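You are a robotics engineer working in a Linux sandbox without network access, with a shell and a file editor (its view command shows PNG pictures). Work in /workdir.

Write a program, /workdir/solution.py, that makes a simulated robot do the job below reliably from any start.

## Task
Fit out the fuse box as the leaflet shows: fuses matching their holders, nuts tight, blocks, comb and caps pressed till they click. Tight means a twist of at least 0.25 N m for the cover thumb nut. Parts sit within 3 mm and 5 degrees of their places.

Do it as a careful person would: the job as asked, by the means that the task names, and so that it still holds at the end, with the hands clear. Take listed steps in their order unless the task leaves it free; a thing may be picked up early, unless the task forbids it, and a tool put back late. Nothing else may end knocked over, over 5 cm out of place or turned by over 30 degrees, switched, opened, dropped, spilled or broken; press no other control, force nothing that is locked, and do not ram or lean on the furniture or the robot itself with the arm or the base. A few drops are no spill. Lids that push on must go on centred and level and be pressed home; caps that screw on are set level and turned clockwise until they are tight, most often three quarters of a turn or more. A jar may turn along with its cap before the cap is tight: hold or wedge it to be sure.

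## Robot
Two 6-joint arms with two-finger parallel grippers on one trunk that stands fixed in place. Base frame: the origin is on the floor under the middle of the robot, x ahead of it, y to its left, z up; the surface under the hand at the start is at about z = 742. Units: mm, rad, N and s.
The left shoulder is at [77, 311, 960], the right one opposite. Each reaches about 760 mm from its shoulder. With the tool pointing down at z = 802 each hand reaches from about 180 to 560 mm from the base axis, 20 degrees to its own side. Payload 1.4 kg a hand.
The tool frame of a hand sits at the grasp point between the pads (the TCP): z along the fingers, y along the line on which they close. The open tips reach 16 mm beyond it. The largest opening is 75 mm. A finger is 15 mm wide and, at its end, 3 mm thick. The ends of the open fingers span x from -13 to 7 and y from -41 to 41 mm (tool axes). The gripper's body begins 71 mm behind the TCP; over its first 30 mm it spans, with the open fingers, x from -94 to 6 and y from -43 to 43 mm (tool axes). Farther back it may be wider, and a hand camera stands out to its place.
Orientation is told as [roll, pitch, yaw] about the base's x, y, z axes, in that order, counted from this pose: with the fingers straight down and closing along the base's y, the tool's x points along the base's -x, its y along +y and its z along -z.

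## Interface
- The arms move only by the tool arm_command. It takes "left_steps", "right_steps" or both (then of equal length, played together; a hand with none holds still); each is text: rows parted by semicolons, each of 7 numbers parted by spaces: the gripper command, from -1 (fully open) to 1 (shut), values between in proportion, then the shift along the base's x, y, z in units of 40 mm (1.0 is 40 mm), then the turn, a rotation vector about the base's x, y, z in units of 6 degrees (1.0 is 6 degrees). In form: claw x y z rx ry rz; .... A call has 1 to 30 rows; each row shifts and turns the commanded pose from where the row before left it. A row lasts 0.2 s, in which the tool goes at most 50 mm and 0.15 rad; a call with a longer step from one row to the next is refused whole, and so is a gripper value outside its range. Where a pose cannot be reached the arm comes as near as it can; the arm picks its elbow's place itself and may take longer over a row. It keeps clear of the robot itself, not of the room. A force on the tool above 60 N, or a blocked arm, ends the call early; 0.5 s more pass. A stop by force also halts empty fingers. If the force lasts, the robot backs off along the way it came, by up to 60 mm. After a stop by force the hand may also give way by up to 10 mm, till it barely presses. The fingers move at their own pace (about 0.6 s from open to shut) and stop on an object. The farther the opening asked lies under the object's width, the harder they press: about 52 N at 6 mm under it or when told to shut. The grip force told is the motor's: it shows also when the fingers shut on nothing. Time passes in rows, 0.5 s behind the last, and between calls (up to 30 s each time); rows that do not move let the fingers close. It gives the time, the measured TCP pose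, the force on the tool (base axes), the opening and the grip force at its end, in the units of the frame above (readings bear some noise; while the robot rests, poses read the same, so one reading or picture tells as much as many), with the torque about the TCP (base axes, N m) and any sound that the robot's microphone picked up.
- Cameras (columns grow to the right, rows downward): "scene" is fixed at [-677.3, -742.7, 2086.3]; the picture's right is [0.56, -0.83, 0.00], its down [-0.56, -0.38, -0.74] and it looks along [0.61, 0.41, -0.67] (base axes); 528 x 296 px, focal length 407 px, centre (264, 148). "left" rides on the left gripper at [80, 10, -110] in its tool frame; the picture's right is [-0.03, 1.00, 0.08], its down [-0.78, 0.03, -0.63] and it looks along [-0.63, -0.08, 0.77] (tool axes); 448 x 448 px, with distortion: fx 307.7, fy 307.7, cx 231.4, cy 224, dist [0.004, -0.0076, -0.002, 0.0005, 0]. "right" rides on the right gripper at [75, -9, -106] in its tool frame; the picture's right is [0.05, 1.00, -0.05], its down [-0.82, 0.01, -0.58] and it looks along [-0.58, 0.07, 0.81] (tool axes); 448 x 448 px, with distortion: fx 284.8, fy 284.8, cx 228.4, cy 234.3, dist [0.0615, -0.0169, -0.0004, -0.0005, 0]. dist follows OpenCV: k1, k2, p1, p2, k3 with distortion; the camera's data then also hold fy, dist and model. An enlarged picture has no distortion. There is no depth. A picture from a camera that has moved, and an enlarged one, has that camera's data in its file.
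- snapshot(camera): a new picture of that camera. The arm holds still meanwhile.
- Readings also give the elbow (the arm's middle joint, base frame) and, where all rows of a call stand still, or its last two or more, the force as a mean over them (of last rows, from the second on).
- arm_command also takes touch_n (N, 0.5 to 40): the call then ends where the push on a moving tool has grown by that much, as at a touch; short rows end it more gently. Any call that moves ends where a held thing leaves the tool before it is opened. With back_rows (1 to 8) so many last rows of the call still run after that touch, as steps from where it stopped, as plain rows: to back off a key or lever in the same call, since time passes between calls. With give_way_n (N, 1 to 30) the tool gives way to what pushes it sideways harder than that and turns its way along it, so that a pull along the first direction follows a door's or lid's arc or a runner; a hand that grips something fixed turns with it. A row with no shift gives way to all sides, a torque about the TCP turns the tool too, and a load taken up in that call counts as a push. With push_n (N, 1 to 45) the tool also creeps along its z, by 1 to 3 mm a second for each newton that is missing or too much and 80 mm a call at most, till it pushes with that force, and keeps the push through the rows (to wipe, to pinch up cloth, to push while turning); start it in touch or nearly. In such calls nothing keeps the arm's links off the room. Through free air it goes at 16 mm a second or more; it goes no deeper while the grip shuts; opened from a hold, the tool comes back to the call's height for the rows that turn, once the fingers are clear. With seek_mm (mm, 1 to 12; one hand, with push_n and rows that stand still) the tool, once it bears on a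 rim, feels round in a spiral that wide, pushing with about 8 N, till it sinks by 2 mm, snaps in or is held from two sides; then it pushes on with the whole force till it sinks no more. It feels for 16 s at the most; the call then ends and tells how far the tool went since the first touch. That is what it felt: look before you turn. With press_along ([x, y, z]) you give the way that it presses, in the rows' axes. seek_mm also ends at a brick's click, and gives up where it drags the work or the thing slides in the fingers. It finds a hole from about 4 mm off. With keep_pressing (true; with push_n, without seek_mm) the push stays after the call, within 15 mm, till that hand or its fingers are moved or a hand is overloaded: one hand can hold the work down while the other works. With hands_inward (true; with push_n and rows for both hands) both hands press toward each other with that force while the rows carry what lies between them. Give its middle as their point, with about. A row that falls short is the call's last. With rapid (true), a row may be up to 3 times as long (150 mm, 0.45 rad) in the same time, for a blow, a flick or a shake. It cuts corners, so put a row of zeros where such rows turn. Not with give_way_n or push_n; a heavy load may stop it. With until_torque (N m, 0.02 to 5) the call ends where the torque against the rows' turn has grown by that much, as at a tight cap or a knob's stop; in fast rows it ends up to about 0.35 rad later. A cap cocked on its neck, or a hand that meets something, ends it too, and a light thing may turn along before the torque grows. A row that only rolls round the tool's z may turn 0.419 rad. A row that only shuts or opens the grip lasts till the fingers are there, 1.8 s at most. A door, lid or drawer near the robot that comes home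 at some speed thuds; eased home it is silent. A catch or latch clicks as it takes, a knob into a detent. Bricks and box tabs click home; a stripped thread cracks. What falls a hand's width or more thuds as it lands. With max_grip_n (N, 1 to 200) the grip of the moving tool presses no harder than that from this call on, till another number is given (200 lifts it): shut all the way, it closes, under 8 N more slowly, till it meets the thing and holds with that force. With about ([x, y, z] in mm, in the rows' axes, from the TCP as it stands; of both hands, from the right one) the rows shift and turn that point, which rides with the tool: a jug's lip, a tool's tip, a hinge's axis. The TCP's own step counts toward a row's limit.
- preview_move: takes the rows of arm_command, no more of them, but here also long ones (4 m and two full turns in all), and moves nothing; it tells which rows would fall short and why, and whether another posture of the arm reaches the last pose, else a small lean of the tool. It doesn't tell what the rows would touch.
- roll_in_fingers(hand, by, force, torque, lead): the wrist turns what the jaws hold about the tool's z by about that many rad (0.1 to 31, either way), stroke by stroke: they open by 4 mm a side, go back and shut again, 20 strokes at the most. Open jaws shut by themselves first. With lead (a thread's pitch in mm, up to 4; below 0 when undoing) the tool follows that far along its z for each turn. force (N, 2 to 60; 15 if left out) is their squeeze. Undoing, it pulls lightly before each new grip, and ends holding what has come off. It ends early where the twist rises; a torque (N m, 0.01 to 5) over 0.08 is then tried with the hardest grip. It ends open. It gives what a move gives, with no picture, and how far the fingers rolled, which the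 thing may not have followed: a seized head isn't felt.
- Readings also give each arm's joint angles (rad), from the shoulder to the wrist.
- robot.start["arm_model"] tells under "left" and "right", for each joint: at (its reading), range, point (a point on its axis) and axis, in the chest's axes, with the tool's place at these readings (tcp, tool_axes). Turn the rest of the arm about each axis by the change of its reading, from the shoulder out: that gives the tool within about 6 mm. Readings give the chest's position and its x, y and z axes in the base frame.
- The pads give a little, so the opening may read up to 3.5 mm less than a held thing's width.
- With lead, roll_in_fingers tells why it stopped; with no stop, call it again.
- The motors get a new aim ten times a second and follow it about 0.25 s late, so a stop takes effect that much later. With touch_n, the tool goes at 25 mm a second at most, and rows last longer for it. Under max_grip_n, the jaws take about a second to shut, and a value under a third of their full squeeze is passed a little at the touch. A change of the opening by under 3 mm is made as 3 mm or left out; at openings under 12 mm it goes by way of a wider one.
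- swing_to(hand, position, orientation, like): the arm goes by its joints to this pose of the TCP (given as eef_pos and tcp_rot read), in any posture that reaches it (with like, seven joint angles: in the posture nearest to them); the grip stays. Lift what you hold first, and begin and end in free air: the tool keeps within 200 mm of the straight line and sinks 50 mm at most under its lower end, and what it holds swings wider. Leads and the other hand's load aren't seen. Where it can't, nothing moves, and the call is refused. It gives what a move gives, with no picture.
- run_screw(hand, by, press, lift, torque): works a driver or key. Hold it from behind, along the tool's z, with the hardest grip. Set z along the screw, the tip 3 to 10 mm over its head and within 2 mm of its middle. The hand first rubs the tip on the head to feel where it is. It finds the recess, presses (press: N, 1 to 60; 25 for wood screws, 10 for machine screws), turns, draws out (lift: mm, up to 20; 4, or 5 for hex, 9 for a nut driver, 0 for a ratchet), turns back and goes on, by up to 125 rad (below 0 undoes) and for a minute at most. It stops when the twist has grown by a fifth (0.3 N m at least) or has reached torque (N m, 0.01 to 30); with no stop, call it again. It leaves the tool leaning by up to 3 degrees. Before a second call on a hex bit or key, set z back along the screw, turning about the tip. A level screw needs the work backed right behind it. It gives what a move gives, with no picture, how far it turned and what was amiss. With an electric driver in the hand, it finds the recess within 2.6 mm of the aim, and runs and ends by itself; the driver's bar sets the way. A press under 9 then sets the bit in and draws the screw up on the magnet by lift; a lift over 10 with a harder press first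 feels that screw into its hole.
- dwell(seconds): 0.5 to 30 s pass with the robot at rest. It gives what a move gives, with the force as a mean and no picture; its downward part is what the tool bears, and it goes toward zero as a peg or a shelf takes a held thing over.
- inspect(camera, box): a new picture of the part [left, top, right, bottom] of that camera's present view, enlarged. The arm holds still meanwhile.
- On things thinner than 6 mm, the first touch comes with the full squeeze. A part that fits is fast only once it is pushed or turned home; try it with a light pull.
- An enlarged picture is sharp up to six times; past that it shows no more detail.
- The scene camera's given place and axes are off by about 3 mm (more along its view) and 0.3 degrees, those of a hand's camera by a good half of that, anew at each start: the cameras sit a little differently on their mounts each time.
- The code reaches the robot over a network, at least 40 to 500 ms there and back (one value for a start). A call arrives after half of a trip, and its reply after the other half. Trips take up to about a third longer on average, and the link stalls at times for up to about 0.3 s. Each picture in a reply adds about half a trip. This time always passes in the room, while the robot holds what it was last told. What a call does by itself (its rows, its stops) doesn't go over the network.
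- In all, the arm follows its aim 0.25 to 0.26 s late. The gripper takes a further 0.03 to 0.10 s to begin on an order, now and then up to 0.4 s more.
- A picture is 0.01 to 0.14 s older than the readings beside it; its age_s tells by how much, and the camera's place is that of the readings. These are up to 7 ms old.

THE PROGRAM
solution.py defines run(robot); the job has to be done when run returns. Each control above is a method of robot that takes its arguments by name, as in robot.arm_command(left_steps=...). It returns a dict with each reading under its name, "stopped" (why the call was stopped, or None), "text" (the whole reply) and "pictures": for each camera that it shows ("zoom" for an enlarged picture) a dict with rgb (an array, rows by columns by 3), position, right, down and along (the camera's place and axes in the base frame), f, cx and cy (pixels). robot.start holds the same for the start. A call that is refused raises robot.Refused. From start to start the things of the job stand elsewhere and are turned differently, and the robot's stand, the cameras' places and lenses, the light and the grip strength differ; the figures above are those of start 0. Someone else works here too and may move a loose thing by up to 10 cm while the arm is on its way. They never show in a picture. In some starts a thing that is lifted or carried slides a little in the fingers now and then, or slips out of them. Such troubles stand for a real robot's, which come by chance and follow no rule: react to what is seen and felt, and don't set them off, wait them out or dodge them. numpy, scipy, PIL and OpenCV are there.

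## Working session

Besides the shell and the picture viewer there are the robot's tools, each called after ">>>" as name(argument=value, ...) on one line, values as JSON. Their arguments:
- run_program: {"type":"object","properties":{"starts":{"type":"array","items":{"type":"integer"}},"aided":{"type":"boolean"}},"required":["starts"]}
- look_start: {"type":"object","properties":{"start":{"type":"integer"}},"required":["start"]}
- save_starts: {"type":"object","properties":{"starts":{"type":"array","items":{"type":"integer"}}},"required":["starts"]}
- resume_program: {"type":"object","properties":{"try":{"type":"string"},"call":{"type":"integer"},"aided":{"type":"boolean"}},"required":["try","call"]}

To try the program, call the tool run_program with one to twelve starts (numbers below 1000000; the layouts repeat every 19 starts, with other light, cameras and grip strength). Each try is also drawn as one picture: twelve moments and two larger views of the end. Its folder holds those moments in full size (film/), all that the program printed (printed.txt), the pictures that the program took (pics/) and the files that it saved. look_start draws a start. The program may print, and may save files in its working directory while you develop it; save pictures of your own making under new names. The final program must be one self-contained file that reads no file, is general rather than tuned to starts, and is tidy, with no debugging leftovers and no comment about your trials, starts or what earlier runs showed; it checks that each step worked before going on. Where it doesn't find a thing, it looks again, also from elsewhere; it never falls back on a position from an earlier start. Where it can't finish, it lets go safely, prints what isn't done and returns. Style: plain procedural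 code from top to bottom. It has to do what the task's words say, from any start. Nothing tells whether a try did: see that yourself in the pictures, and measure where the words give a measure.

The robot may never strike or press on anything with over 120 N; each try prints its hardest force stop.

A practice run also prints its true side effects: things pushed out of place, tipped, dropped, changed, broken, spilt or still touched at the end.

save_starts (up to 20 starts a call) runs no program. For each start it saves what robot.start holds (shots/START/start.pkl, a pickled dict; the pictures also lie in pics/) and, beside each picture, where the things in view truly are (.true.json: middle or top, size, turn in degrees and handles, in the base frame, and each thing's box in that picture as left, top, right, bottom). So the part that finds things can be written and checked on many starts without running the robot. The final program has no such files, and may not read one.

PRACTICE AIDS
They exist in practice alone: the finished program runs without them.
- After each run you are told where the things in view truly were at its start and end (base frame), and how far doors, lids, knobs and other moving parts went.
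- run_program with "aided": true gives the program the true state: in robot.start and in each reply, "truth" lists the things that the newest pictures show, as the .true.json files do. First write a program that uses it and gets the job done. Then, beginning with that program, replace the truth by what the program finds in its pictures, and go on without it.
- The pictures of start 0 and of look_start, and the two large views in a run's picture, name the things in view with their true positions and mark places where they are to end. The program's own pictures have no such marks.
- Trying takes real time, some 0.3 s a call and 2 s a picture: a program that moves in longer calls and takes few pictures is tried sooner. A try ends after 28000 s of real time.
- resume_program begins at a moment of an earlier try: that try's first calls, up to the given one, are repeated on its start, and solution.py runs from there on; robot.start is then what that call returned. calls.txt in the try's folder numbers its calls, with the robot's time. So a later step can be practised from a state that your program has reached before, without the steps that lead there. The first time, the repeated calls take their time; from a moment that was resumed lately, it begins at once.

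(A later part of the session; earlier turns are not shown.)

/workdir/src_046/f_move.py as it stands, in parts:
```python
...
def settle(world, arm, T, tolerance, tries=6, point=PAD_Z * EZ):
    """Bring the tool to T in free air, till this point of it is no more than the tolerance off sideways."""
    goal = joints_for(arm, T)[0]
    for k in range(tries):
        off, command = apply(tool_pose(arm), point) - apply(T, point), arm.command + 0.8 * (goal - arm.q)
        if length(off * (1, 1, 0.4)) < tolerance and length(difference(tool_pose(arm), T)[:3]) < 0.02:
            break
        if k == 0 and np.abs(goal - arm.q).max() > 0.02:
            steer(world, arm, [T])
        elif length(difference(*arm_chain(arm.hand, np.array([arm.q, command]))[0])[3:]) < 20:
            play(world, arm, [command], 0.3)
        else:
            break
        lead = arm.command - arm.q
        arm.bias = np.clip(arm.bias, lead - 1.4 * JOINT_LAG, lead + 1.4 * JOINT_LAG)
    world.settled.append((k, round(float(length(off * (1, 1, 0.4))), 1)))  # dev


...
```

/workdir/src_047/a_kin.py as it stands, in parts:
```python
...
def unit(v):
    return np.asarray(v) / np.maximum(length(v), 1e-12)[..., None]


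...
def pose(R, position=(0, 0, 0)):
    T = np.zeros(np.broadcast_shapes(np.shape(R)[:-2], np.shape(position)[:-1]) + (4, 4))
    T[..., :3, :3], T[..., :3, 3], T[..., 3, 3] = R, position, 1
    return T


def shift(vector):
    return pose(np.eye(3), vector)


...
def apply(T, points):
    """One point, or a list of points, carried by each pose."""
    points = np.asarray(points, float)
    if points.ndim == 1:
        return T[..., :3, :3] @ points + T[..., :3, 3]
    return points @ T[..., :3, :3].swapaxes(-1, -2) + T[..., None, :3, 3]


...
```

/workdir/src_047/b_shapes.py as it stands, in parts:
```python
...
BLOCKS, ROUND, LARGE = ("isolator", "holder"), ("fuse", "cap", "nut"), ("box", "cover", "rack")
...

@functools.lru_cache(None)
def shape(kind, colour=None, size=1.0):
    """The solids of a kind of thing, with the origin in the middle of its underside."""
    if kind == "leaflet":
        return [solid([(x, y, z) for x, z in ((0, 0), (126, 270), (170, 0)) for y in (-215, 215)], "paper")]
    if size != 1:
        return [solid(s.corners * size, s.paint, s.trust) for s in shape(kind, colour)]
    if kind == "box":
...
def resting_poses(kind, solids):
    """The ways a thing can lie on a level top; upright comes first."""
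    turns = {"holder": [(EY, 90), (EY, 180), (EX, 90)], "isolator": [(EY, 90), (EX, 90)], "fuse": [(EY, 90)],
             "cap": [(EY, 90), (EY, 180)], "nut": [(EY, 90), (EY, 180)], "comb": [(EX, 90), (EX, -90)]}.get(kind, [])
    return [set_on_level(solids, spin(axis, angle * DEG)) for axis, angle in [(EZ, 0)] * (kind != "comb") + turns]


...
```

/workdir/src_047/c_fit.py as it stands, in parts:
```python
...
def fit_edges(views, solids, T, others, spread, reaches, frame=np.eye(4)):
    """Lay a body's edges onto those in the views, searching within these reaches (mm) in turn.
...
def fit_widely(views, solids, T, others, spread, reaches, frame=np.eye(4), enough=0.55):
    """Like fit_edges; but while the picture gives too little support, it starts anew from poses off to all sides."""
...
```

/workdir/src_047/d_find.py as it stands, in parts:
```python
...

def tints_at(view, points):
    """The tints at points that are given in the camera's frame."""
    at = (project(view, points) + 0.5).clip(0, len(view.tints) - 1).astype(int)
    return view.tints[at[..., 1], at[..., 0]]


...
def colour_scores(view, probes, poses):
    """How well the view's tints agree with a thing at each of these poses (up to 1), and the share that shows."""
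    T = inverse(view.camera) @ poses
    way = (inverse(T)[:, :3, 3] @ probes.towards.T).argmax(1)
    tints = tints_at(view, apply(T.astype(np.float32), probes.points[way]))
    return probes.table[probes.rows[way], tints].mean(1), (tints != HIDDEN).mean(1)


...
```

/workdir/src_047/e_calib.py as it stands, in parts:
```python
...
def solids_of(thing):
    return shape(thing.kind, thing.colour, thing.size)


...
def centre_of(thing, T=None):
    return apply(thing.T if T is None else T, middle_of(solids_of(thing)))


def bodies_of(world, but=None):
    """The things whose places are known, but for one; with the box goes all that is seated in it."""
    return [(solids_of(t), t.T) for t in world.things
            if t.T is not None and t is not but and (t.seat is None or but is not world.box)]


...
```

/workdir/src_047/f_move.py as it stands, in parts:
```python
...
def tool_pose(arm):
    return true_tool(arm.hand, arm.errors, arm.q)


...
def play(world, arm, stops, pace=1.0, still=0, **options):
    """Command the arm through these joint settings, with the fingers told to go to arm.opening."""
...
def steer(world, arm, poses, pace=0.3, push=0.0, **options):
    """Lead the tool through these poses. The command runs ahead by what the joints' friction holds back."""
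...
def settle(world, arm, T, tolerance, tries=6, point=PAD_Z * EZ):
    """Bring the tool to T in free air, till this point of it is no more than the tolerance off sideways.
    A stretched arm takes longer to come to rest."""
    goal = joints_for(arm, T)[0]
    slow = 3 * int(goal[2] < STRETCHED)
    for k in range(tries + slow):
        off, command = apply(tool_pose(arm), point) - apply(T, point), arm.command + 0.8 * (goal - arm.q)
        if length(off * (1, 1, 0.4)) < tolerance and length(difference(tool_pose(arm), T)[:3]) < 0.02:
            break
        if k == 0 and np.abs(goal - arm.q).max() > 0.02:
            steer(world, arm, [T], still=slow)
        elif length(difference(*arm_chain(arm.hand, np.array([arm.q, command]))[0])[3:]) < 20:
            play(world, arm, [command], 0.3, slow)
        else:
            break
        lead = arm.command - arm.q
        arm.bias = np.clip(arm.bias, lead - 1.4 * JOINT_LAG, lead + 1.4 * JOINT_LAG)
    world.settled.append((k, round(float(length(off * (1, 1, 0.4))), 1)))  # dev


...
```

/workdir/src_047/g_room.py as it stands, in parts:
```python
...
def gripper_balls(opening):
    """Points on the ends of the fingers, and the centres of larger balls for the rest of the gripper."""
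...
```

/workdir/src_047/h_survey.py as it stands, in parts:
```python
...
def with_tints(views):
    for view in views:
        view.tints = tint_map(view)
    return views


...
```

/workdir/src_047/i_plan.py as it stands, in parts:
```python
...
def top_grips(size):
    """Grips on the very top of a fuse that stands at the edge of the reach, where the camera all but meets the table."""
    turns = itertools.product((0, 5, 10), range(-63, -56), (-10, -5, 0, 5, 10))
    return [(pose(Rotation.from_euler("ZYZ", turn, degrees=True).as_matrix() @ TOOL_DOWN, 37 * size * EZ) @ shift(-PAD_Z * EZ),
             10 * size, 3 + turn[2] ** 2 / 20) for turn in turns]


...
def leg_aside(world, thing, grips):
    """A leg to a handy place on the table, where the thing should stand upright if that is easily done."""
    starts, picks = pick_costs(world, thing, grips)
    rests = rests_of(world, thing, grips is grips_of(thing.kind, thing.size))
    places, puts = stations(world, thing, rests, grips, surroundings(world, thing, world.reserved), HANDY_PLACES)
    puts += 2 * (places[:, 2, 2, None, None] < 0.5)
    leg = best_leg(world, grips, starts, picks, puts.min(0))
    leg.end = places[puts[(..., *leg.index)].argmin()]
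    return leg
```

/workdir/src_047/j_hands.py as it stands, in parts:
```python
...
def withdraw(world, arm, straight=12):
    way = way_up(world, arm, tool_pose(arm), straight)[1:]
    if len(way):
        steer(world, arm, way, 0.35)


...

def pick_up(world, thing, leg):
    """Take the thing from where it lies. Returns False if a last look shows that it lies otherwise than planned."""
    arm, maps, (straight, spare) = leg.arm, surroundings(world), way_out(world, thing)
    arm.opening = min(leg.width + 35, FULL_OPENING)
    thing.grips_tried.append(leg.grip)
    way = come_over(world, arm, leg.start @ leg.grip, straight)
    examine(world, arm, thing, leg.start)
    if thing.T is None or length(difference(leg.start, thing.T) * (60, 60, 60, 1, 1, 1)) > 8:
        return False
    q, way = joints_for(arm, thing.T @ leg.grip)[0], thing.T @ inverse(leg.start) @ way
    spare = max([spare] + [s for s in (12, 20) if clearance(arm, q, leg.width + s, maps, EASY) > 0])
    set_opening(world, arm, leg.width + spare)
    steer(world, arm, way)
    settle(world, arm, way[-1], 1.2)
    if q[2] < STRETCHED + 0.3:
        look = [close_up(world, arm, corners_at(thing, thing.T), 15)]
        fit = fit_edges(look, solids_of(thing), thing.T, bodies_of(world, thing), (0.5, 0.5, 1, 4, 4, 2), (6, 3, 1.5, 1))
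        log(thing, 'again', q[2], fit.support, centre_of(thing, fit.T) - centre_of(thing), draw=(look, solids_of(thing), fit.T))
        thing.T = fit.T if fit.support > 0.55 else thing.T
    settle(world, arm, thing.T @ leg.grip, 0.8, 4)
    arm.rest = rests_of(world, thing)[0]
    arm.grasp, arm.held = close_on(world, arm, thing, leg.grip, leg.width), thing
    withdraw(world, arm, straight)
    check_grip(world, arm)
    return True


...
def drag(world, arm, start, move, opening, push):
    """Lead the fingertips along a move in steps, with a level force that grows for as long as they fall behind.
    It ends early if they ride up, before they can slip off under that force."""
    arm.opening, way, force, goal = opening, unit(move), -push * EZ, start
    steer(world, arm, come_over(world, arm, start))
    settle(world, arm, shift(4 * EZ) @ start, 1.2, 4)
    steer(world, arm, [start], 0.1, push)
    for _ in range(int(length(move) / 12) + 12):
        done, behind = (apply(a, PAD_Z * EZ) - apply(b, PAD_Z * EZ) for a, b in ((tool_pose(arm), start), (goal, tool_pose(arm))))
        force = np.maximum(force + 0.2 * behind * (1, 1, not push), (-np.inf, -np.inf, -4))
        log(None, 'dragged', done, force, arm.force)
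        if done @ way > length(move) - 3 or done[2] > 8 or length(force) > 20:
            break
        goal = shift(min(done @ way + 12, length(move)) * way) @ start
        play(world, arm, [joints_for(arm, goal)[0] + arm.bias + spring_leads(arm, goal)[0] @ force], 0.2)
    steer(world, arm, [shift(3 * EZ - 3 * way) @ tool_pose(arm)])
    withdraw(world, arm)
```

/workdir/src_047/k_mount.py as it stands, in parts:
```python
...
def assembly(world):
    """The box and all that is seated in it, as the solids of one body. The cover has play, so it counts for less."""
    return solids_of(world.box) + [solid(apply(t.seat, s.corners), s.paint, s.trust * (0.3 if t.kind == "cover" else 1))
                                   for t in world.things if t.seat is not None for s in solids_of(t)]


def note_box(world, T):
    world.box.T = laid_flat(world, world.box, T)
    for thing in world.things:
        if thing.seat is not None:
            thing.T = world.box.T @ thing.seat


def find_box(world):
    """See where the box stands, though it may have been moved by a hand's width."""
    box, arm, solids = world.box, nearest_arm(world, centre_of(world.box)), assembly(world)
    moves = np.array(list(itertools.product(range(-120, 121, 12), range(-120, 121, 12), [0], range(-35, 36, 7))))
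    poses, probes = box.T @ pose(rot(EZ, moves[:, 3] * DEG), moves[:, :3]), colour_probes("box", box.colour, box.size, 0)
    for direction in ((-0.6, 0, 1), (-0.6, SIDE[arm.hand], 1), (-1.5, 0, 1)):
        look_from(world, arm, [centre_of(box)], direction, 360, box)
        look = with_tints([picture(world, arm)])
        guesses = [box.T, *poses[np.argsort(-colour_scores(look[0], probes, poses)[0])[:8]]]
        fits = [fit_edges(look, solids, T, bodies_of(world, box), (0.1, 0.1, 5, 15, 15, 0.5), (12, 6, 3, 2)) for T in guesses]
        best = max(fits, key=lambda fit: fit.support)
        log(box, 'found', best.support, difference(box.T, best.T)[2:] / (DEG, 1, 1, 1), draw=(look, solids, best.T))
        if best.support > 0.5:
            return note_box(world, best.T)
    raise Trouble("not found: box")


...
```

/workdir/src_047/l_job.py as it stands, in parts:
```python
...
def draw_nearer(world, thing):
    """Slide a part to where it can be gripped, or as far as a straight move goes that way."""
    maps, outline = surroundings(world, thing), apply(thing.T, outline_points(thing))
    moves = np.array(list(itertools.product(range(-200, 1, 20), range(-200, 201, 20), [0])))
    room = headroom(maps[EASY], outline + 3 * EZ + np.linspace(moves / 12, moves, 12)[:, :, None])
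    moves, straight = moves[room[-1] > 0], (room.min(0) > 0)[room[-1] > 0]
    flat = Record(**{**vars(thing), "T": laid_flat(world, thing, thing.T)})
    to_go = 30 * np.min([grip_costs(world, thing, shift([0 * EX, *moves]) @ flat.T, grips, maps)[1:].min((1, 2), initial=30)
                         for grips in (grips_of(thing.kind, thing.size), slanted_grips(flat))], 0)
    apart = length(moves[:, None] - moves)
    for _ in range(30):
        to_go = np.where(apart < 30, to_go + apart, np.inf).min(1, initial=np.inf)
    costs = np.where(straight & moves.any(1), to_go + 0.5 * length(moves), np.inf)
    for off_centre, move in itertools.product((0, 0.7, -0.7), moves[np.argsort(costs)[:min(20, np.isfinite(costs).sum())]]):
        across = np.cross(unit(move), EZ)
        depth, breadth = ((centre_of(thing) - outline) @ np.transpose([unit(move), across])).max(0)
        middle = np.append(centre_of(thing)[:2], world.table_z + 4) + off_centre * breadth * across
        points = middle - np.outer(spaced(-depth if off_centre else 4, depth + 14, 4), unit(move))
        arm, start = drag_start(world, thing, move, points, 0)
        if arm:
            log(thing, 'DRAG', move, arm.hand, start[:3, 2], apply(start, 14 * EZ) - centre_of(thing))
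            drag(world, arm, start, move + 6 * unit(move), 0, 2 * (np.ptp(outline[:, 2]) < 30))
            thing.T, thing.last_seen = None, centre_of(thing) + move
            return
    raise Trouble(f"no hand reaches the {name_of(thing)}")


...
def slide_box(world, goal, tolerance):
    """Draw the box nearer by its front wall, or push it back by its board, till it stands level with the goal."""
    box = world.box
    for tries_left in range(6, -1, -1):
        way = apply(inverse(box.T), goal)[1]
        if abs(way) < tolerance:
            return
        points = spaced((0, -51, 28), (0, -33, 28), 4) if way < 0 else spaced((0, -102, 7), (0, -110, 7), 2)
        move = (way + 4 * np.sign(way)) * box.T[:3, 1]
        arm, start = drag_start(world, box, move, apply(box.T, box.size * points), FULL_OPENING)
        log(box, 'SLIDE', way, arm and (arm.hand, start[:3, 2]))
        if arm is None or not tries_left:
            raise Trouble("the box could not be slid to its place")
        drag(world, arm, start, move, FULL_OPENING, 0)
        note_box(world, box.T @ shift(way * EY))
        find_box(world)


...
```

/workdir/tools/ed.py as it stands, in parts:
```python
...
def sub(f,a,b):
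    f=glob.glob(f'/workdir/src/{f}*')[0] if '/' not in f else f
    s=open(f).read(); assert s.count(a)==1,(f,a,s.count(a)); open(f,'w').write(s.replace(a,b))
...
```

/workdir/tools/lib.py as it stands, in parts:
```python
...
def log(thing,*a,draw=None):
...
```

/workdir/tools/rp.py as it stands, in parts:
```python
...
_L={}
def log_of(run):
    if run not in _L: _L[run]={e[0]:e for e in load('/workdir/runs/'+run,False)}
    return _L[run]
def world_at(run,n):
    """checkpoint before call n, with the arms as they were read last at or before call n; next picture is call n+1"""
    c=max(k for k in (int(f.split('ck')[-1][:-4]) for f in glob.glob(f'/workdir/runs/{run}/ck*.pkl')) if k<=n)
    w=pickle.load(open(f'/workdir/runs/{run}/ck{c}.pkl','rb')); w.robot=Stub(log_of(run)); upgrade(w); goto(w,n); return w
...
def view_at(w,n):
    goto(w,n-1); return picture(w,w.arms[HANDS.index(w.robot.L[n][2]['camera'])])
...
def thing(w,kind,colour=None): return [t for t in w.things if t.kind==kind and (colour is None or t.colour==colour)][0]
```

```bash
cd /workdir && cat > /tmp/t14.py <<'E'
import sys; sys.path[:0]=['/workdir/tools']
from rp import *
import rp
np.set_printoptions(precision=1,suppress=True,linewidth=200)
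for a in sys.argv[1:]:
    run,A,B=a.split(':'); L=log_of(run); prev=None; print(run)
    for n in range(int(A),int(B)+1):
        e=L[n]
        if e[1]!='arm_command' or 'left_steps' not in e[2]: print('  ',n,e[1]); continue
        rows=np.array([[float(v) for v in r.split()] for r in e[2]['left_steps'].split(';')]); d=40*rows[:,1:4].sum(0)
        p=np.array(e[3]['left_eef_pos']); q=e[3]['left_joint angles']
        if prev is not None: print('  ',n,len(rows),'q2',round(q[3],2),'cmd',d,'got',(p-prev),'F',np.array(e[3].get('left_mean force',e[3]['left_contact_force'])),np.array(e[3]['left_ft_torque'])*10)
        prev=p
    rp._L.clear()
E
python3 /tmp/t14.py 047_start332:367:384 047_start328:366:376 047_start347:371:380
```

```text
047_start332
   368 inspect
   369 2 q2 0.86 cmd [0. 0. 0.] got [0.4 0.1 0.9] F [-3.6  0.4  0. ] [-0.6 -0.3  0.1]
   370 5 q2 0.62 cmd [  4.2  -0.2 -30.7] got [  4.4   0.7 -27.5] F [-12.    0.5   1.7] [ 0.  -0.6 -0.1]
   371 4 q2 0.62 cmd [-0.3  1.2 -0.7] got [-1.4  2.4 -3.5] F [ 3.3 -0.5 -0.5] [0.2 0.3 0.2]
   372 4 q2 0.62 cmd [ 0.8 -0.7  2.1] got [-0.4 -0.3  0.5] F [ 1.5  0.  -0.1] [0.  0.3 0.1]
   373 4 q2 0.62 cmd [ 1.1 -0.5  1.7] got [ 0.3 -0.4  1. ] F [-2.4  0.  -0.2] [ 0.1  0.  -0.1]
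   374 4 q2 0.59 cmd [ 0.9 -0.2  0.9] got [ 3.5 -0.1  7.2] F [-3.9  0.1  0.4] [-0.2 -0.3 -0.3]
   375 4 q2 0.61 cmd [-1.9 -0.1 -4.9] got [-2.7  0.3 -9.2] F [-0.4 -0.   0.1] [ 0.  -0.5  0. ]
   376 4 q2 0.61 cmd [ 0.3 -0.3  2.5] got [-0.1 -0.4 -0.1] F [ 4.   0.1 -1.1] [-0.3 -0.1 -0.1]
   377 4 q2 0.62 cmd [0.4 0.  2.6] got [-0.9  0.2  0.2] F [ 0.4 -0.1 -0.6] [-0.2  0.   0.2]
   378 4 q2 0.61 cmd [ 1.1 -0.2  2.4] got [ 2.6 -0.1  5.9] F [ 1.6 -0.2 -0.2] [0.  0.3 0.2]
   379 4 q2 0.64 cmd [-1.  -0.1 -2.3] got [-3.4  0.1 -6.1] F [-1.2 -0.1 -0.3] [ 0.2 -0.2  0. ]
   380 inspect
   381 4 q2 0.62 cmd [ 2.4  0.4 -9.8] got [6.  0.7 2.5] F [ 2.  -0.5  0.6] [0.3 0.4 0.5]
   382 4 q2 0.6 cmd [-3.2 -0.8 -9. ] got [ 0.1 -1.6 -4.2] F [-4.5  0.1  1.5] [ 0.1 -0.6  0. ]
   383 4 q2 0.6 cmd [-3.3  0.5 -5.6] got [ 0.6  0.4 -0.7] F [-5.4  0.3  2.4] [ 0.  -0.6  0. ]
   384 2 q2 0.6 cmd [0. 0. 0.] got [-1.   0.2 -0.6] F [-3.4 -0.2  1.5] [-0.2 -0.6  0. ]
047_start328
   366 inspect
   368 5 q2 0.53 cmd [ -0.   -0.2 -32.7] got [  1.9   0.9 -34.1] F [-3.6  2.1  1.7] [-0.3  0.2  0.3]
   369 4 q2 0.52 cmd [0.2 0.1 2.7] got [ 0.4 -0.5  4. ] F [ 0.4 -0.3 -0.2] [ 0.2 -0.1  0.1]
   370 inspect
   371 5 q2 0.52 cmd [ -2.4   0.7 -15.1] got [ -2.5   0.3 -14.9] F [-4.7  1.9  1. ] [ 0.4 -0.2 -0.1]
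   372 4 q2 0.51 cmd [0.8 0.4 1.4] got [ 1.   0.4 -0.2] F [-0.2  0.3  0.1] [ 0.3 -0.3  0.4]
   373 4 q2 0.54 cmd [-0.1  0.1  1.6] got [-1.8  1.1 -6.7] F [ 6.8 -2.9 -1.8] [0.1 0.4 0. ]
   374 4 q2 0.55 cmd [ 1.4 -0.7  6.9] got [1.1 0.4 5. ] F [ 2.9 -1.2 -1.2] [ 0.3  0.  -0.2]
   375 4 q2 0.55 cmd [ 0.5 -1.1  2.9] got [ 0.6 -1.   4.7] F [ 3.4 -1.5 -1.2] [ 0.2  0.1 -0.5]
   376 2 q2 0.55 cmd [0. 0. 0.] got [ 2.6 -0.7  5.6] F [ 1.4 -0.7 -0.1] [0.4 1.2 0.4]
047_start347
   372 5 q2 0.59 cmd [  1.2   1.1 -32.4] got [ -0.2   2.2 -31.7] F [-10.6   4.5   2. ] [-0.3 -0.5  0.5]
   373 inspect
   374 5 q2 0.62 cmd [ -3.3   3.6 -17.3] got [ -3.4   1.5 -16.1] F [-0.2 -0.2  0.7] [-0.1  0.4  0. ]
   375 4 q2 0.61 cmd [1.6 0.5 2.1] got [ 1.6  1.1 -0.6] F [-5.6  1.8  1.1] [-0.1  0.1  0.2]
   376 4 q2 0.62 cmd [ 0.3 -0.4  2.6] got [-0.3  0.4 -3.8] F [ 3.4 -1.4  0.1] [ 0.2  0.7 -0.3]
   377 4 q2 0.62 cmd [ 0.6 -0.7  5.6] got [ 0.  -0.2  2.5] F [ 0.4 -0.2 -0.9] [-0.2  0.1  0. ]
   378 4 q2 0.62 cmd [ 0.5 -0.5  3.6] got [-0.1 -0.3  1. ] F [-1.8  0.8 -0.6] [ 0.1 -0.4 -0.1]
   379 4 q2 0.62 cmd [ 0.6 -0.3  2.8] got [ 0.9 -0.5  5.4] F [ 2.2 -0.8 -1.3] [-0.1  0.1 -0.1]
   380 2 q2 0.63 cmd [0. 0. 0.] got [ 1.4 -0.7  5. ] F [ 3.2 -1.4 -1.3] [-0.3 -0.1 -0.1]
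```

```bash
cd /workdir && grep -n -A9 '^def box_shape' src/b_shapes.py | cut -c1-170; grep -n "colour_probes" src/*.py | cut -c1-120; cat > /tmp/e2.py <<'E'
import sys; sys.path[:0]=['/workdir/tools']
from ed import *
sub('f_move','''    slow = 3 * int(goal[2] < STRETCHED)
    for k in range(tries + slow):''','''    gain = 0.8 if goal[2] > STRETCHED - 0.15 else 0.5
    for k in range(tries):''')
sub('f_move','''
    A stretched arm takes longer to come to rest."""''','''
    A stretched arm comes to rest less surely, so less is made of each reading."""''')
sub('f_move','steer(world, arm, [T], still=slow)','steer(world, arm, [T])')
sub('f_move','play(world, arm, [command], 0.3, slow)','play(world, arm, [command], 0.3)')
sub('f_move','arm.command + 0.8 * (goal - arm.q)','arm.command + gain * (goal - arm.q)')
sub('i_plan','range(-63, -56), (-10, -5, 0, 5, 10))','range(-64, -56), range(-20, 21, 5))')
sub('i_plan','37 * size * EZ','36.5 * size * EZ')
sub('i_plan','''    """A leg to a handy place on the table, where the thing should stand upright if that is easily done."""''',
'''    """A leg to a handy place on the table. There the thing should stand upright, or else lie with its top towards the robot."""''')
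sub('i_plan','''    puts += 2 * (places[:, 2, 2, None, None] < 0.5)
''','''    away, _, upward = places[:, :3, 2].T[..., None, None]
    puts += (upward < 0.5) * (2 + (thing.kind in BLOCKS) * (1 + away + len(thing.grips_tried)))
''')
sub('j_hands','''fit = fit_edges(look, solids_of(thing), thing.T, bodies_of(world, thing), (0.5, 0.5, 1, 4, 4, 2), (6, 3, 1.5, 1))''',
'''fit = fit_widely(look, solids_of(thing), thing.T, bodies_of(world, thing), (0.5, 0.5, 1, 4, 4, 3), (6, 3, 1.5, 1))''')
sub('j_hands','''        thing.T = fit.T if fit.support > 0.55 else thing.T
    settle(world, arm, thing.T @ leg.grip, 0.8, 4)
''','''        thing.T = fit.T if fit.support > 0.4 else thing.T
    reach_down(world, arm, thing.T @ leg.grip)
''')
sub('j_hands','''def pick_up(''','''def reach_down(world, arm, T):
    """Bring the open fingers to a grip. If that is just over the table, a stretched arm finds the height by touch."""
    if arm.q[2] < STRETCHED and apply(T, gripper_balls(round(arm.gap))[0])[:, 2].min() < world.table_z + 5:
        settle(world, arm, shift(4 * EZ) @ T, 1.2, 4)
        steer(world, arm, [T], 0.1, 1.5)
    else:
        settle(world, arm, T, 0.8, 4)


def pick_up(''')
sub('d_find','''@functools.lru_cache(None)
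def colour_probes(kind, colour, size, rest):
    """For nine ways of looking at a resting thing: points on it and round it, and what each tint scores there."""
    solids = shape(kind, colour, size)
    T = resting_poses(kind, solids)[rest]
''','''def probes_on(solids, T):
    """For nine ways of looking at a resting body: points on it and round it, and what each tint scores there."""
''')
sub('d_find','''def tints_at(''','''@functools.lru_cache(None)
def colour_probes(kind, colour, size, rest):
    solids = shape(kind, colour, size)
    return probes_on(solids, resting_poses(kind, solids)[rest])


def tints_at(''')
sub('k_mount','colour_probes("box", box.colour, box.size, 0)','probes_on(solids, np.eye(4))')
sub('j_hands','''    It ends early if they ride up, before they can slip off under that force."""''','''    It ends early if they ride up, before they can slip off under that force. Returns the part of the move that was made."""''')
sub('j_hands','''    steer(world, arm, [shift(3 * EZ - 3 * way) @ tool_pose(arm)])
    withdraw(world, arm)
''','''    steer(world, arm, [shift(3 * EZ - 3 * way) @ tool_pose(arm)])
    withdraw(world, arm)
    return max(done @ way - 6, 0) * way
''')
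sub('l_job','''        drag(world, arm, start, move, FULL_OPENING, 0)
        note_box(world, box.T @ shift(way * EY))
''','''        note_box(world, shift(drag(world, arm, start, move, FULL_OPENING, 0)) @ box.T)
''')
sub('l_job','''            drag(world, arm, start, move + 6 * unit(move), 0, 2 * (np.ptp(outline[:, 2]) < 30))
            thing.T, thing.last_seen = None, centre_of(thing) + move
''','''            moved = drag(world, arm, start, move + 6 * unit(move), 0, 2 * (np.ptp(outline[:, 2]) < 30))
            thing.T, thing.last_seen = None, centre_of(thing) + moved
''')
E
python3 /tmp/e2.py; cat > /tmp/t15.py <<'E'
import sys; sys.path[:0]=['/workdir/tools']
from rp import *
import lib,rp,re,time
np.set_printoptions(precision=1,suppress=True,linewidth=200)
for run in sys.argv[1:]:
  lines=[l.split() for l in open(f'/workdir/runs/{run}/log.txt') if re.match(r'\d+ box found',l)]
  for l in lines[:9]:
    n=int(l[0]); w=world_at(run,n); v=with_tints([view_at(w,n)]); box=w.box; solids=assembly(w); t0=time.time()
    moves = np.array(list(itertools.product(range(-120, 121, 12), range(-156, 157, 12), [0], range(-35, 36, 7))))
    poses, probes = box.T @ pose(rot(EZ, moves[:, 3] * DEG), moves[:, :3]), probes_on(solids,np.eye(4))
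    guesses = poses[np.argsort(-colour_scores(v[0], probes, poses)[0])[:8]]
    fits = [fit_edges(v, solids, T, bodies_of(w, box), (0.1, 0.1, 5, 15, 15, 0.5), (12, 6, 3, 2)) for T in guesses]
    print(run[-3:],n,l[3],sum(t.seat is not None for t in w.things),[int(100*f.support) for f in fits],round(time.time()-t0,1))
  rp._L.clear()
E
python3 /tmp/t15.py 047_start328 046_start304 047_start366 047_start326
```

```text
69:def box_shape(strips):
70-    solids = [cuboid(125, 90, (0, 19.6), "board", 0.2, 1.5), cuboid(102, 62, (19.6, FLOOR_Z), "white", 0.5),
71-              cuboid(68, 17.4, (FLOOR_Z, RAIL_Z), "grey")]
72-    solids += [mark((x - 6, x + 6), 2.5, RAIL_Z, "black") for x in range(-50, 51, 20)]
73-    for s in (-1, 1):
74-        solids += [cuboid((99 * s, 102 * s), 62, (FLOOR_Z, RIM_Z), "white"),
75-                   cuboid(99, (59 * s, 62 * s), (FLOOR_Z, RIM_Z), "white"),
76-                   cuboid((62.6 * s, 68.7 * s), 17.1, (29, 41.8), "grey", 0.5, 1),
77-                   rod(STUD_X * s, 0, 6, (FLOOR_Z, 72), "white", 0.5), rod(STUD_X * s, 0, 2.4, (72, STUD_Z), "steel", 0.5)]
78-        solids += [mark((a + 0.8, b - 0.8), (47.7 * s, 56.4 * s), FLOOR_Z, paint)
src/d_find.py:53:def colour_probes(kind, colour, size, rest):
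src/d_find.py:128:    probes = colour_probes(thing.kind, thing.colour, thing.size, rest)
src/k_mount.py:30:    poses, probes = box.T @ pose(rot(EZ, moves[:, 3] * DEG), moves[:, :3]), colour_probes("box", box.c
328 320 .76 0 [76, 76, 52, 76, 19, 76, 76, 76] 0.3
328 339 .77 0 [76, 76, 55, 76, 76, 76, 18, 25] 0.2
328 362 .70 0 [70, 53, 53, 16, 49, 70, 51, 70] 0.2
328 1990 .28 17 [74, 74, 74, 74, 73, 74, 73, 16] 0.6
328 1992 .17 17 [63, 63, 63, 63, 31, 63, 28, 63] 0.6
328 1994 .37 17 [73, 73, 73, 73, 73, 73, 73, 39] 0.7
328 2001 .24 17 [74, 74, 74, 74, 75, 66, 29, 28] 0.7
328 2003 .16 17 [66, 66, 66, 66, 66, 32, 65, 28] 0.6
328 2005 .39 17 [73, 73, 73, 73, 73, 51, 73, 51] 0.7
304 309 .68 0 [67, 44, 50, 51, 55, 51, 68, 42] 0.3
304 334 .69 0 [69, 50, 51, 69, 50, 44, 54, 42] 0.3
304 508 .70 1 [70, 70, 52, 70, 44, 47, 47, 69] 0.3
304 1825 .20 17 [61, 62, 61, 24, 23, 22, 22, 61] 0.7
304 1827 .30 17 [67, 67, 24, 26, 67, 67, 67, 67] 0.7
304 1829 .76 17 [75, 75, 74, 75, 75, 74, 74, 74] 0.6
304 1846 .65 17 [64, 64, 64, 64, 22, 26, 64, 24] 0.6
366 306 .73 0 [72, 72, 72, 72, 51, 72, 72, 72] 0.3
366 327 .68 0 [67, 67, 67, 67, 45, 67, 49, 67] 0.2
366 342 .69 0 [68, 68, 68, 68, 68, 49, 16, 51] 0.2
366 420 .71 0 [70, 70, 70, 70, 51, 70, 52, 17] 0.2
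366 1007 .74 3 [73, 73, 73, 44, 44, 73, 73, 45] 0.3
366 1123 .74 3 [74, 74, 74, 44, 44, 74, 43, 44] 0.3
366 2267 .25 17 [79, 79, 79, 79, 31, 34, 79, 79] 0.6
366 2269 .16 17 [69, 69, 69, 29, 29, 31, 69, 30] 0.6
366 2271 .79 17 [78, 78, 78, 78, 78, 78, 78, 78] 0.6
326 259 .74 0 [73, 55, 73, 52, 54, 73, 73, 54] 0.3
326 622 .74 2 [69, 69, 69, 28, 69, 31, 47, 68] 0.3
326 1736 .61 17 [60, 60, 60, 60, 60, 22, 60, 60] 0.6
```

```bash
cd /workdir && sed -i 's/spaced((0, -102, 7), (0, -110, 7), 2)/spaced((0, -102, 11), (0, -110, 11), 2)/' src/l_job.py && cat tools/build.py && python3 tools/build.py; wc final.py; awk '{l=length($0); if(l>120)a++; if(l>130)b++; if(l>140)c++} END{print a,b,c}' final.py; sed -n 1,60p final.py; cat src/e_calib.py
```

```text
"""concatenate src/*.py without the dev lines -> final.py"""
import ast,glob,re
text=''.join(open(f).read() for f in sorted(glob.glob('/workdir/src/*.py')))
L=text.split('\n'); drop={k for k,l in enumerate(L) if l.endswith('# dev')}
for n in ast.walk(ast.parse(text)):
    if isinstance(n,ast.Expr) and isinstance(n.value,ast.Call) and getattr(n.value.func,'id','') in ('log','log_reply','log_trouble'): drop|=set(range(n.lineno-1,n.end_lineno))
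out='\n'.join(l for k,l in enumerate(L) if k not in drop).rstrip()+'\n'
tree=ast.parse(out); open('/workdir/final.py','w').write(out)
import builtins
g={}; exec(out,g)
stored={n.id for n in ast.walk(tree) if isinstance(n,ast.Name) and isinstance(n.ctx,ast.Store)}|{n.arg for n in ast.walk(tree) if isinstance(n,ast.arg)}|{n.name for n in ast.walk(tree) if isinstance(n,ast.FunctionDef)}
used={n.id for n in ast.walk(tree) if isinstance(n,ast.Name) and isinstance(n.ctx,ast.Load)}
print('lines',out.count('\n'),'undefined',used-stored-set(g)-set(dir(builtins)),'unused',set(g)-used-{'run','__builtins__','__doc__'},'long',sum(len(l)>130 for l in out.split('\n')))
for f in tree.body:
    if isinstance(f,ast.FunctionDef):
        s={n.id for n in ast.walk(f) if isinstance(n,ast.Name) and isinstance(n.ctx,ast.Store)}|{n.arg for n in ast.walk(f) if isinstance(n,ast.arg)}; u={n.id for n in ast.walk(f) if isinstance(n,ast.Name) and isinstance(n.ctx,ast.Load)}
        if s-u-{'_'}: print('unused local',f.name,s-u-{'_'})
        bad=u-s-set(g)-set(dir(builtins))-{n.name for n in ast.walk(f) if isinstance(n,ast.FunctionDef)}
        if bad: print('undefined in',f.name,bad)
lines 2291 undefined {'trouble'} unused set() long 9
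unused local deliver {'legs'}
undefined in persist {'trouble'}
undefined in run {'trouble'}
  2291  15706 120709 final.py
58 9 
"""Fit out the fuse box: isolator, holders, comb, cover, thumb nuts, fuses and caps.

The hands' cameras look the table over and find each part by its colours and edges; the same pictures tell how
the arms' readings err. Each part is then picked up, gripped anew where it lies the wrong way up, lined up with
its seat while the other hand watches, and lowered till it is felt to go in. A click, the twist of a nut or a
last look tells that it is home.
"""
import functools
import itertools
import math
from contextlib import suppress
from types import SimpleNamespace as Record

import cv2
import numpy as np
from scipy import ndimage
from scipy.spatial import ConvexHull, cKDTree
from scipy.spatial.transform import Rotation

# ---------------------------------------------------------------------------
# Rigid motions: 4 x 4 matrices in mm and rad, singly or in arrays
# ---------------------------------------------------------------------------
DEG = math.pi / 180
EX, EY, EZ = np.eye(3)
HANDS = ("left", "right")


def length(v):
    return np.linalg.norm(v, axis=-1)


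def unit(v):
    return np.asarray(v) / np.maximum(length(v), 1e-12)[..., None]


def rot(axis, angle=1.0):
    vectors = np.asarray(angle, float)[..., None] * axis
    return Rotation.from_rotvec(vectors.reshape(-1, 3)).as_matrix().reshape(vectors.shape + (3,))


def rotvec(R):
    return Rotation.from_matrix(R.reshape(-1, 3, 3)).as_rotvec().reshape(R.shape[:-1])


def pose(R, position=(0, 0, 0)):
    T = np.zeros(np.broadcast_shapes(np.shape(R)[:-2], np.shape(position)[:-1]) + (4, 4))
    T[..., :3, :3], T[..., :3, 3], T[..., 3, 3] = R, position, 1
    return T


def shift(vector):
    return pose(np.eye(3), vector)


def spin(axis, angle):
    return pose(rot(axis, angle))


def times(R, v):
    return (R @ np.asarray(v, float)[..., None])[..., 0]


# ---------------------------------------------------------------------------
# Calibration: the arms' errors, the table's height and the kit's size follow from seeing the same things often
# ---------------------------------------------------------------------------
HALF_TURN = spin(EZ, math.pi)


def solids_of(thing):
    return shape(thing.kind, thing.colour, thing.size)


def name_of(thing):
    return f"{thing.colour} {thing.kind}" if thing.colour in COLOURS else thing.kind


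def centre_of(thing, T=None):
    return apply(thing.T if T is None else T, middle_of(solids_of(thing)))


def bodies_of(world, but=None):
    """The things whose places are known, but for one; with the box goes all that is seated in it."""
    return [(solids_of(t), t.T) for t in world.things
            if t.T is not None and t is not but and (t.seat is None or but is not world.box)]


def corners_at(thing, T):
    return apply(T, corners_of(solids_of(thing)))


def on_table(world, thing, T):
    return corners_at(thing, T)[:, 2].min() < world.table_z + 8


def true_camera(arm, errors, q):
    return nudged(true_tool(arm.hand, errors, q) @ arm.mount, errors[..., -6:])


def sighting(look, thing, fit):
    """A thing's fitted pose in the camera's frame, with the weights that its errors deserve."""
    T = inverse(look[0].camera) @ fit.T
    wobble = np.kron(np.diag([0.0006, 0.2]), T[:3, :3].T)
    wobble[3:, :3] = 0.0006 * T[:3, :3].T @ np.cross(np.eye(3), T[:3, 3]).T
    covariance = 2 * np.linalg.inv(fit.information) + wobble @ wobble.T
    return Record(view=look[0], thing=thing, T=pose(T[:3, :3], T[:3, 3] / thing.size),
                  weights=np.linalg.cholesky(np.linalg.inv(covariance)).T)


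def calibrate(world, sightings):
    things = [t for t in world.things if any(s.thing is t for s in sightings)]
    centres, count = np.array([centre_of(t) for t in things]), len(ERROR_SPREAD)
    centres[:, 2] = world.table_z
    rests = shift(-centres) @ np.array([t.T for t in things])
    spread = np.concatenate([ERROR_SPREAD, ERROR_SPREAD, [20, 0.1], [100, 100, 1] * len(things)])
    x = np.concatenate([arm.errors for arm in world.arms] + [np.zeros(2 + 3 * len(things))]) / spread

    def unpack(x):
        left, right, rise, growth, moves = np.split(x * spread, 2 * count + np.array([-count, 0, 1, 2]), -1)
        moves = moves.reshape(len(x), -1, 3)
        places = pose(rot(EZ, moves[..., 2]), centres + moves * (1, 1, 0) + rise[..., None] * EZ)
        poses = places @ pose(rests[:, :3, :3], rests[:, :3, 3] * (1 + growth[..., None]))
        return (left, right), world.table_z + rise, world.size * (1 + growth), poses

    def misfits(x):
        errors, _, size, poses = unpack(x)
        parts = []
        for arm, e in zip(world.arms, errors):
            own = [s for s in sightings if s.view.arm is arm]
            seen = np.array([s.T for s in own])
            cameras = true_camera(arm, e[:, None], np.array([s.view.q for s in own]))
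            which = [[t is s.thing for t in things].index(True) for s in own]
            off = difference(cameras @ pose(seen[:, :3, :3], seen[:, :3, 3] * size[..., None]), poses[:, which])
            parts.append(times(np.array([s.weights for s in own]), off))
            usual_error = difference(arm_chain(arm.hand, JOINT_USUAL)[0], true_tool(arm.hand, e[:, None], JOINT_USUAL))
            parts.append(usual_error / np.repeat([1, 4], 3))
        return np.concatenate(parts, 1)

    for tolerance in (100, 50, 20, 10, 5, 3, 2, 2):
        values = misfits(np.vstack([x, x + 1e-4 * np.eye(len(x))]))
        trust = 1 / (1 + (values[0] ** 2).mean(1, keepdims=True) / tolerance ** 2) ** 0.75
        slopes = (1e4 * (values[1:] - values[0]) * trust).reshape(len(x), -1)
        x = x - np.linalg.solve(slopes @ slopes.T + np.eye(len(x)), slopes @ (values[0] * trust).ravel() + x)
    errors, table_z, size, poses = unpack(x[None])
    world.table_z, world.size = table_z.item(), round(size.item(), 4)
    for arm, e in zip(world.arms, errors):
        arm.errors = e[0]
    for thing, T in zip(things, poses[0]):
        thing.T = T
    for thing in world.things:
        thing.size = world.size
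    log(None, 'misfit', len(values[0]), np.percentile(np.sqrt((values[0] ** 2).mean(1)), [50, 90]))


def fit_along_rail(views, box, T, others, spread, holes):
    """The rail's holes repeat, so a fit of the box may be some holes off: try to both sides."""
    return max((fit_edges(views, solids_of(box), T @ shift(20 * k * box.size * EX), others, spread, (5, 2))
                for k in range(-holes, holes + 1)), key=lambda fit: fit.support)


def first_sightings(world, looks, thing):
    """Find a large thing while the cameras' places are still rough: the sightings that agree best with each other."""
    solids, found = solids_of(thing), []
    for look in looks:
        guesses = [g for rest in range(len(resting_poses(thing.kind, solids)))
                   for g in colour_search(look[:1], thing, rest, world.table_z, 2)]
        for guess in sorted(guesses, key=lambda g: -g.colour)[:2]:
            if guess.colour > 0.4:
                fit = fit_edges(look[:1], solids, guess.T, [], (3, 3, 5, 8, 8, 15), (10, 6, 3, 2))
                if thing.kind == "box":
                    fit = fit_along_rail(look[:1], thing, fit.T, [], (3, 3, 3, 4, 4, 8), 3)
                found.append(Record(look=look, fit=fit, rest=guess.rest, score=guess.colour * fit.support ** 2))

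    def agreeing(lead):
        return [f for f in found if f.rest == lead.rest and f.fit.support > 0.45
                and length(f.fit.T[:3, 3] - lead.fit.T[:3, 3]) < 70
                and min(length(difference(f.fit.T, T)[:3]) for T in (lead.fit.T, lead.fit.T @ HALF_TURN)) < 15 * DEG]

    group = max(map(agreeing, found), key=lambda g: sum(f.score ** 2 for f in g), default=[])
    if group:
        lead = max(group, key=lambda f: f.score)
        thing.T = laid_flat(world, thing, lead.fit.T)
    for f in group:
        if length(difference(f.fit.T, thing.T)[:3]) > 90 * DEG:
            signs = np.tile(np.diag(HALF_TURN)[:3], 2)
            f.fit.T, f.fit.information = f.fit.T @ HALF_TURN, f.fit.information * np.outer(signs, signs)
    return [sighting(f.look, thing, f.fit) for f in group]


def laid_flat(world, thing, T):
    """The pose nearest to T in which the thing rests on the table."""
    upward = T[:3, np.abs(T[2, :3]).argmax()]
    T = pose(rot(np.cross(upward * np.sign(upward[2]), EZ)), centre_of(thing, T)) @ shift(-centre_of(thing, T)) @ T
    return shift((world.table_z - apply(T, corners_of(solids_of(thing)))[:, 2].min()) * EZ) @ T


def further_sightings(world, looks, thing):
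    sightings, solids = [], solids_of(thing)
    for look in looks:
        seen = apply(inverse(look[0].camera), centre_of(thing))
        if length(seen) < 560 and seen[2] > 0.5 * length(seen):
            fit = fit_edges(look, solids, thing.T, bodies_of(world, thing), (2, 2, 2, 5, 5, 8), (4, 1.5))
            if fit.support > 0.45 and fit.seen > 50:
                sightings.append(sighting(look, thing, fit))
    return sightings


def update_cameras(looks):
    for view in itertools.chain(*looks):
        view.camera = true_camera(view.arm, view.arm.errors, view.q)


# ---------------------------------------------------------------------------
# Finding things with calibrated cameras
# ---------------------------------------------------------------------------
def without(view, bodies):
    """The view with the tints of these bodies hidden."""
    covered = outline_mask(view, [(solids, inverse(view.camera) @ T) for solids, T in bodies], 1)
    return Record(**{**vars(view), "tints": np.where(covered, np.uint8(HIDDEN), view.tints)})


def candidates(world, views, thing, upright, level):
    """Places where the thing may lie, at this level over the table, rated by the tints and edges of the views; best first."""
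    solids, found, large = solids_of(thing), [], thing.kind in LARGE
    known = [(solids_of(t), t.T) for t in world.things if t.T is not None and not (level and t.kind in LARGE)]
    views = [without(view, known) for view in views[::3 if large else 1]]
    for rest in range(1 if upright else len(resting_poses(thing.kind, solids))):
        found += colour_search(views, thing, rest, world.table_z + level, 5 + len(views) // 2 if upright else 5)
    if level:
        heights = surroundings(world)[TIGHT]
        found = [guess for guess in found if abs(headroom(heights, apply(guess.T, outline_points(thing)))) < 9]
    for guess in found:
        spread = (5, 5, 8, 10, 10, 3) if level else (0.2, 0.2, 8, 10, 10, 0.3)
        fit = max((fit_edges(guess.views[:4], solids, guess.T, bodies_of(world), spread, reaches)
                   for reaches in ((7, 4, 2), (16, 10, 5, 2))[:1 + large]), key=lambda fit: fit.support)
        guess.T, guess.agreeing, guess.score = fit.T, fit.support * fit.seen, fit.support * math.sqrt(guess.colour)
        guess.support = fit.support  # dev
    return sorted((f for f in found if f.score > (0.3 if level else 0.15)), key=lambda f: -f.score)
```

```bash
cd /workdir && ls && cat ck.txt && grep -n "legs" src/l_job.py src/k_mount.py src/j_hands.py | head -40 && cat tools/dry.py | head -120
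```

```text
ck.txt
final.py
pics
runs
shots
solution.py
src
src_035
src_039
src_041
src_043
src_044
src_045
src_046
src_047
start0
tools
v
-
src/l_job.py:80:    for legs in range(15):
"""dry run of the planner: dry.py L3 | runs/x/ck183.pkl ..."""
import sys; sys.path[:0]=['/workdir/tools']
from off import *
import lib,re
OUT=[]
def tag(t): return (t.colour[0] if isinstance(t.colour,str) else '')+t.kind[:3]
def pick_up(w,t,leg):
    leg.arm.held=t; OUT.append(f"{tag(t) if t is not w.last else ''}{leg.arm.hand[0].upper()}{math.acos(min(1,-(leg.start@leg.grip)[2,2]))/DEG:.0f}"+'s'*int(abs((leg.start@leg.grip)[2,1])>.1)); w.last=t; w.legs+=1; w.cost=leg.cost; w.grip=(leg.taken or leg).grip; leg.arm.grasp=leg.grip; e=joints_for(leg.arm,leg.start@leg.grip)[0][2]; OUT[-1]+=f'!{100*e:.0f}'*int(e<.75); return True
def put_down(w,a,P): a.held.T=laid_flat(w,a.held,P); a.held.last_seen=centre_of(a.held); a.held.ends_known=True; a.held=None
def hand_over(w,a,leg): other_arm(w,a).held,a.held=a.held,None; OUT.append('H')
def mount(w,a,seat):
    t=a.held; t.seat=seat; a.held=None; note_box(w,w.box.T)
    OUT.append(f'e{100*joints_for(a,t.T@w.grip)[0][2]:.0f}/{math.acos(min(1,-(t.T@w.grip)[2,2]))/DEG:.0f}')
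    if w.cost>2.5: OUT.append(f'({w.cost:.1f})')
    if t.kind=='nut': OUT.append(f'<{max(len(longest_stroke(w,a,t)) for a in w.arms)*7.5:.0f}>')
def drag(w,a,start,move,o,p):
    if len(OUT)>60 or sum("DRAG" in s for s in OUT)>4: raise Trouble("loop")
    OUT.append(f'DRAG{w.dragged}{move[:2].round()}{math.acos(min(1,-start[2,2]))/DEG:.0f}z{apply(start,14*EZ)[2]-w.table_z:.0f}'); w.before={t.number:t.T for t in w.things}
_ds=lib.drag_start
def drag_start(w,t,*a): w.dragged=tag(t)+str(centre_of(t)[:2].round()); return _ds(w,t,*a)
lib.drag_start=drag_start
def search(w,near):
    for t in w.things:
        if t.T is None: T=w.before[t.number]; t.T=shift(near-centre_of(t,T))@T
nop=lambda *a,**k:None
vars(lib).update(pick_up=pick_up,put_down=put_down,hand_over=hand_over,mount=mount,drag=drag,find_box=nop,search=search,checkpoint=nop,log=nop,clear_hands=nop,persist=lambda w,s,*a:s(w,*a))
def dry(n):
    OUT.clear(); w=old_world(n[1:]) if n[0]=='L' else upgrade(pickle.load(open(n,'rb'))); w.reserved=[]; w.last=None; w.legs=0; t0=time.time()
    try: lib.do_job(w)
    except Trouble as e: OUT.append('!!'+str(e)); cv2.imwrite(f'/tmp/fail_{n.replace("/","_")}.png',top_view(w)); pickle.dump(w,open('/tmp/fail.pkl','wb'))
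    if not os.environ.get('ALL'):
        name='';o=[]
        for s in OUT:
            m=re.match(r'([a-z]+)[LR]\d',s); name=m[1] if m else name
            if re.search(r'DRAG|!|\ds|^\(|^e[1-8]\d/|<[\d]{1,2}>|<1[0-3]',s): o.append(s if m or 'DRAG' in s else name+':'+s)
        OUT[:]=o
    return ' '.join([n[-13:].split('/')[0],str(w.home[:2,3].round()),str(w.legs),*OUT])
if __name__=='__main__':
    import multiprocessing; cv2.setNumThreads(1)
    for r in multiprocessing.Pool(2).imap(dry,sys.argv[1:]): print(r,flush=True)
```

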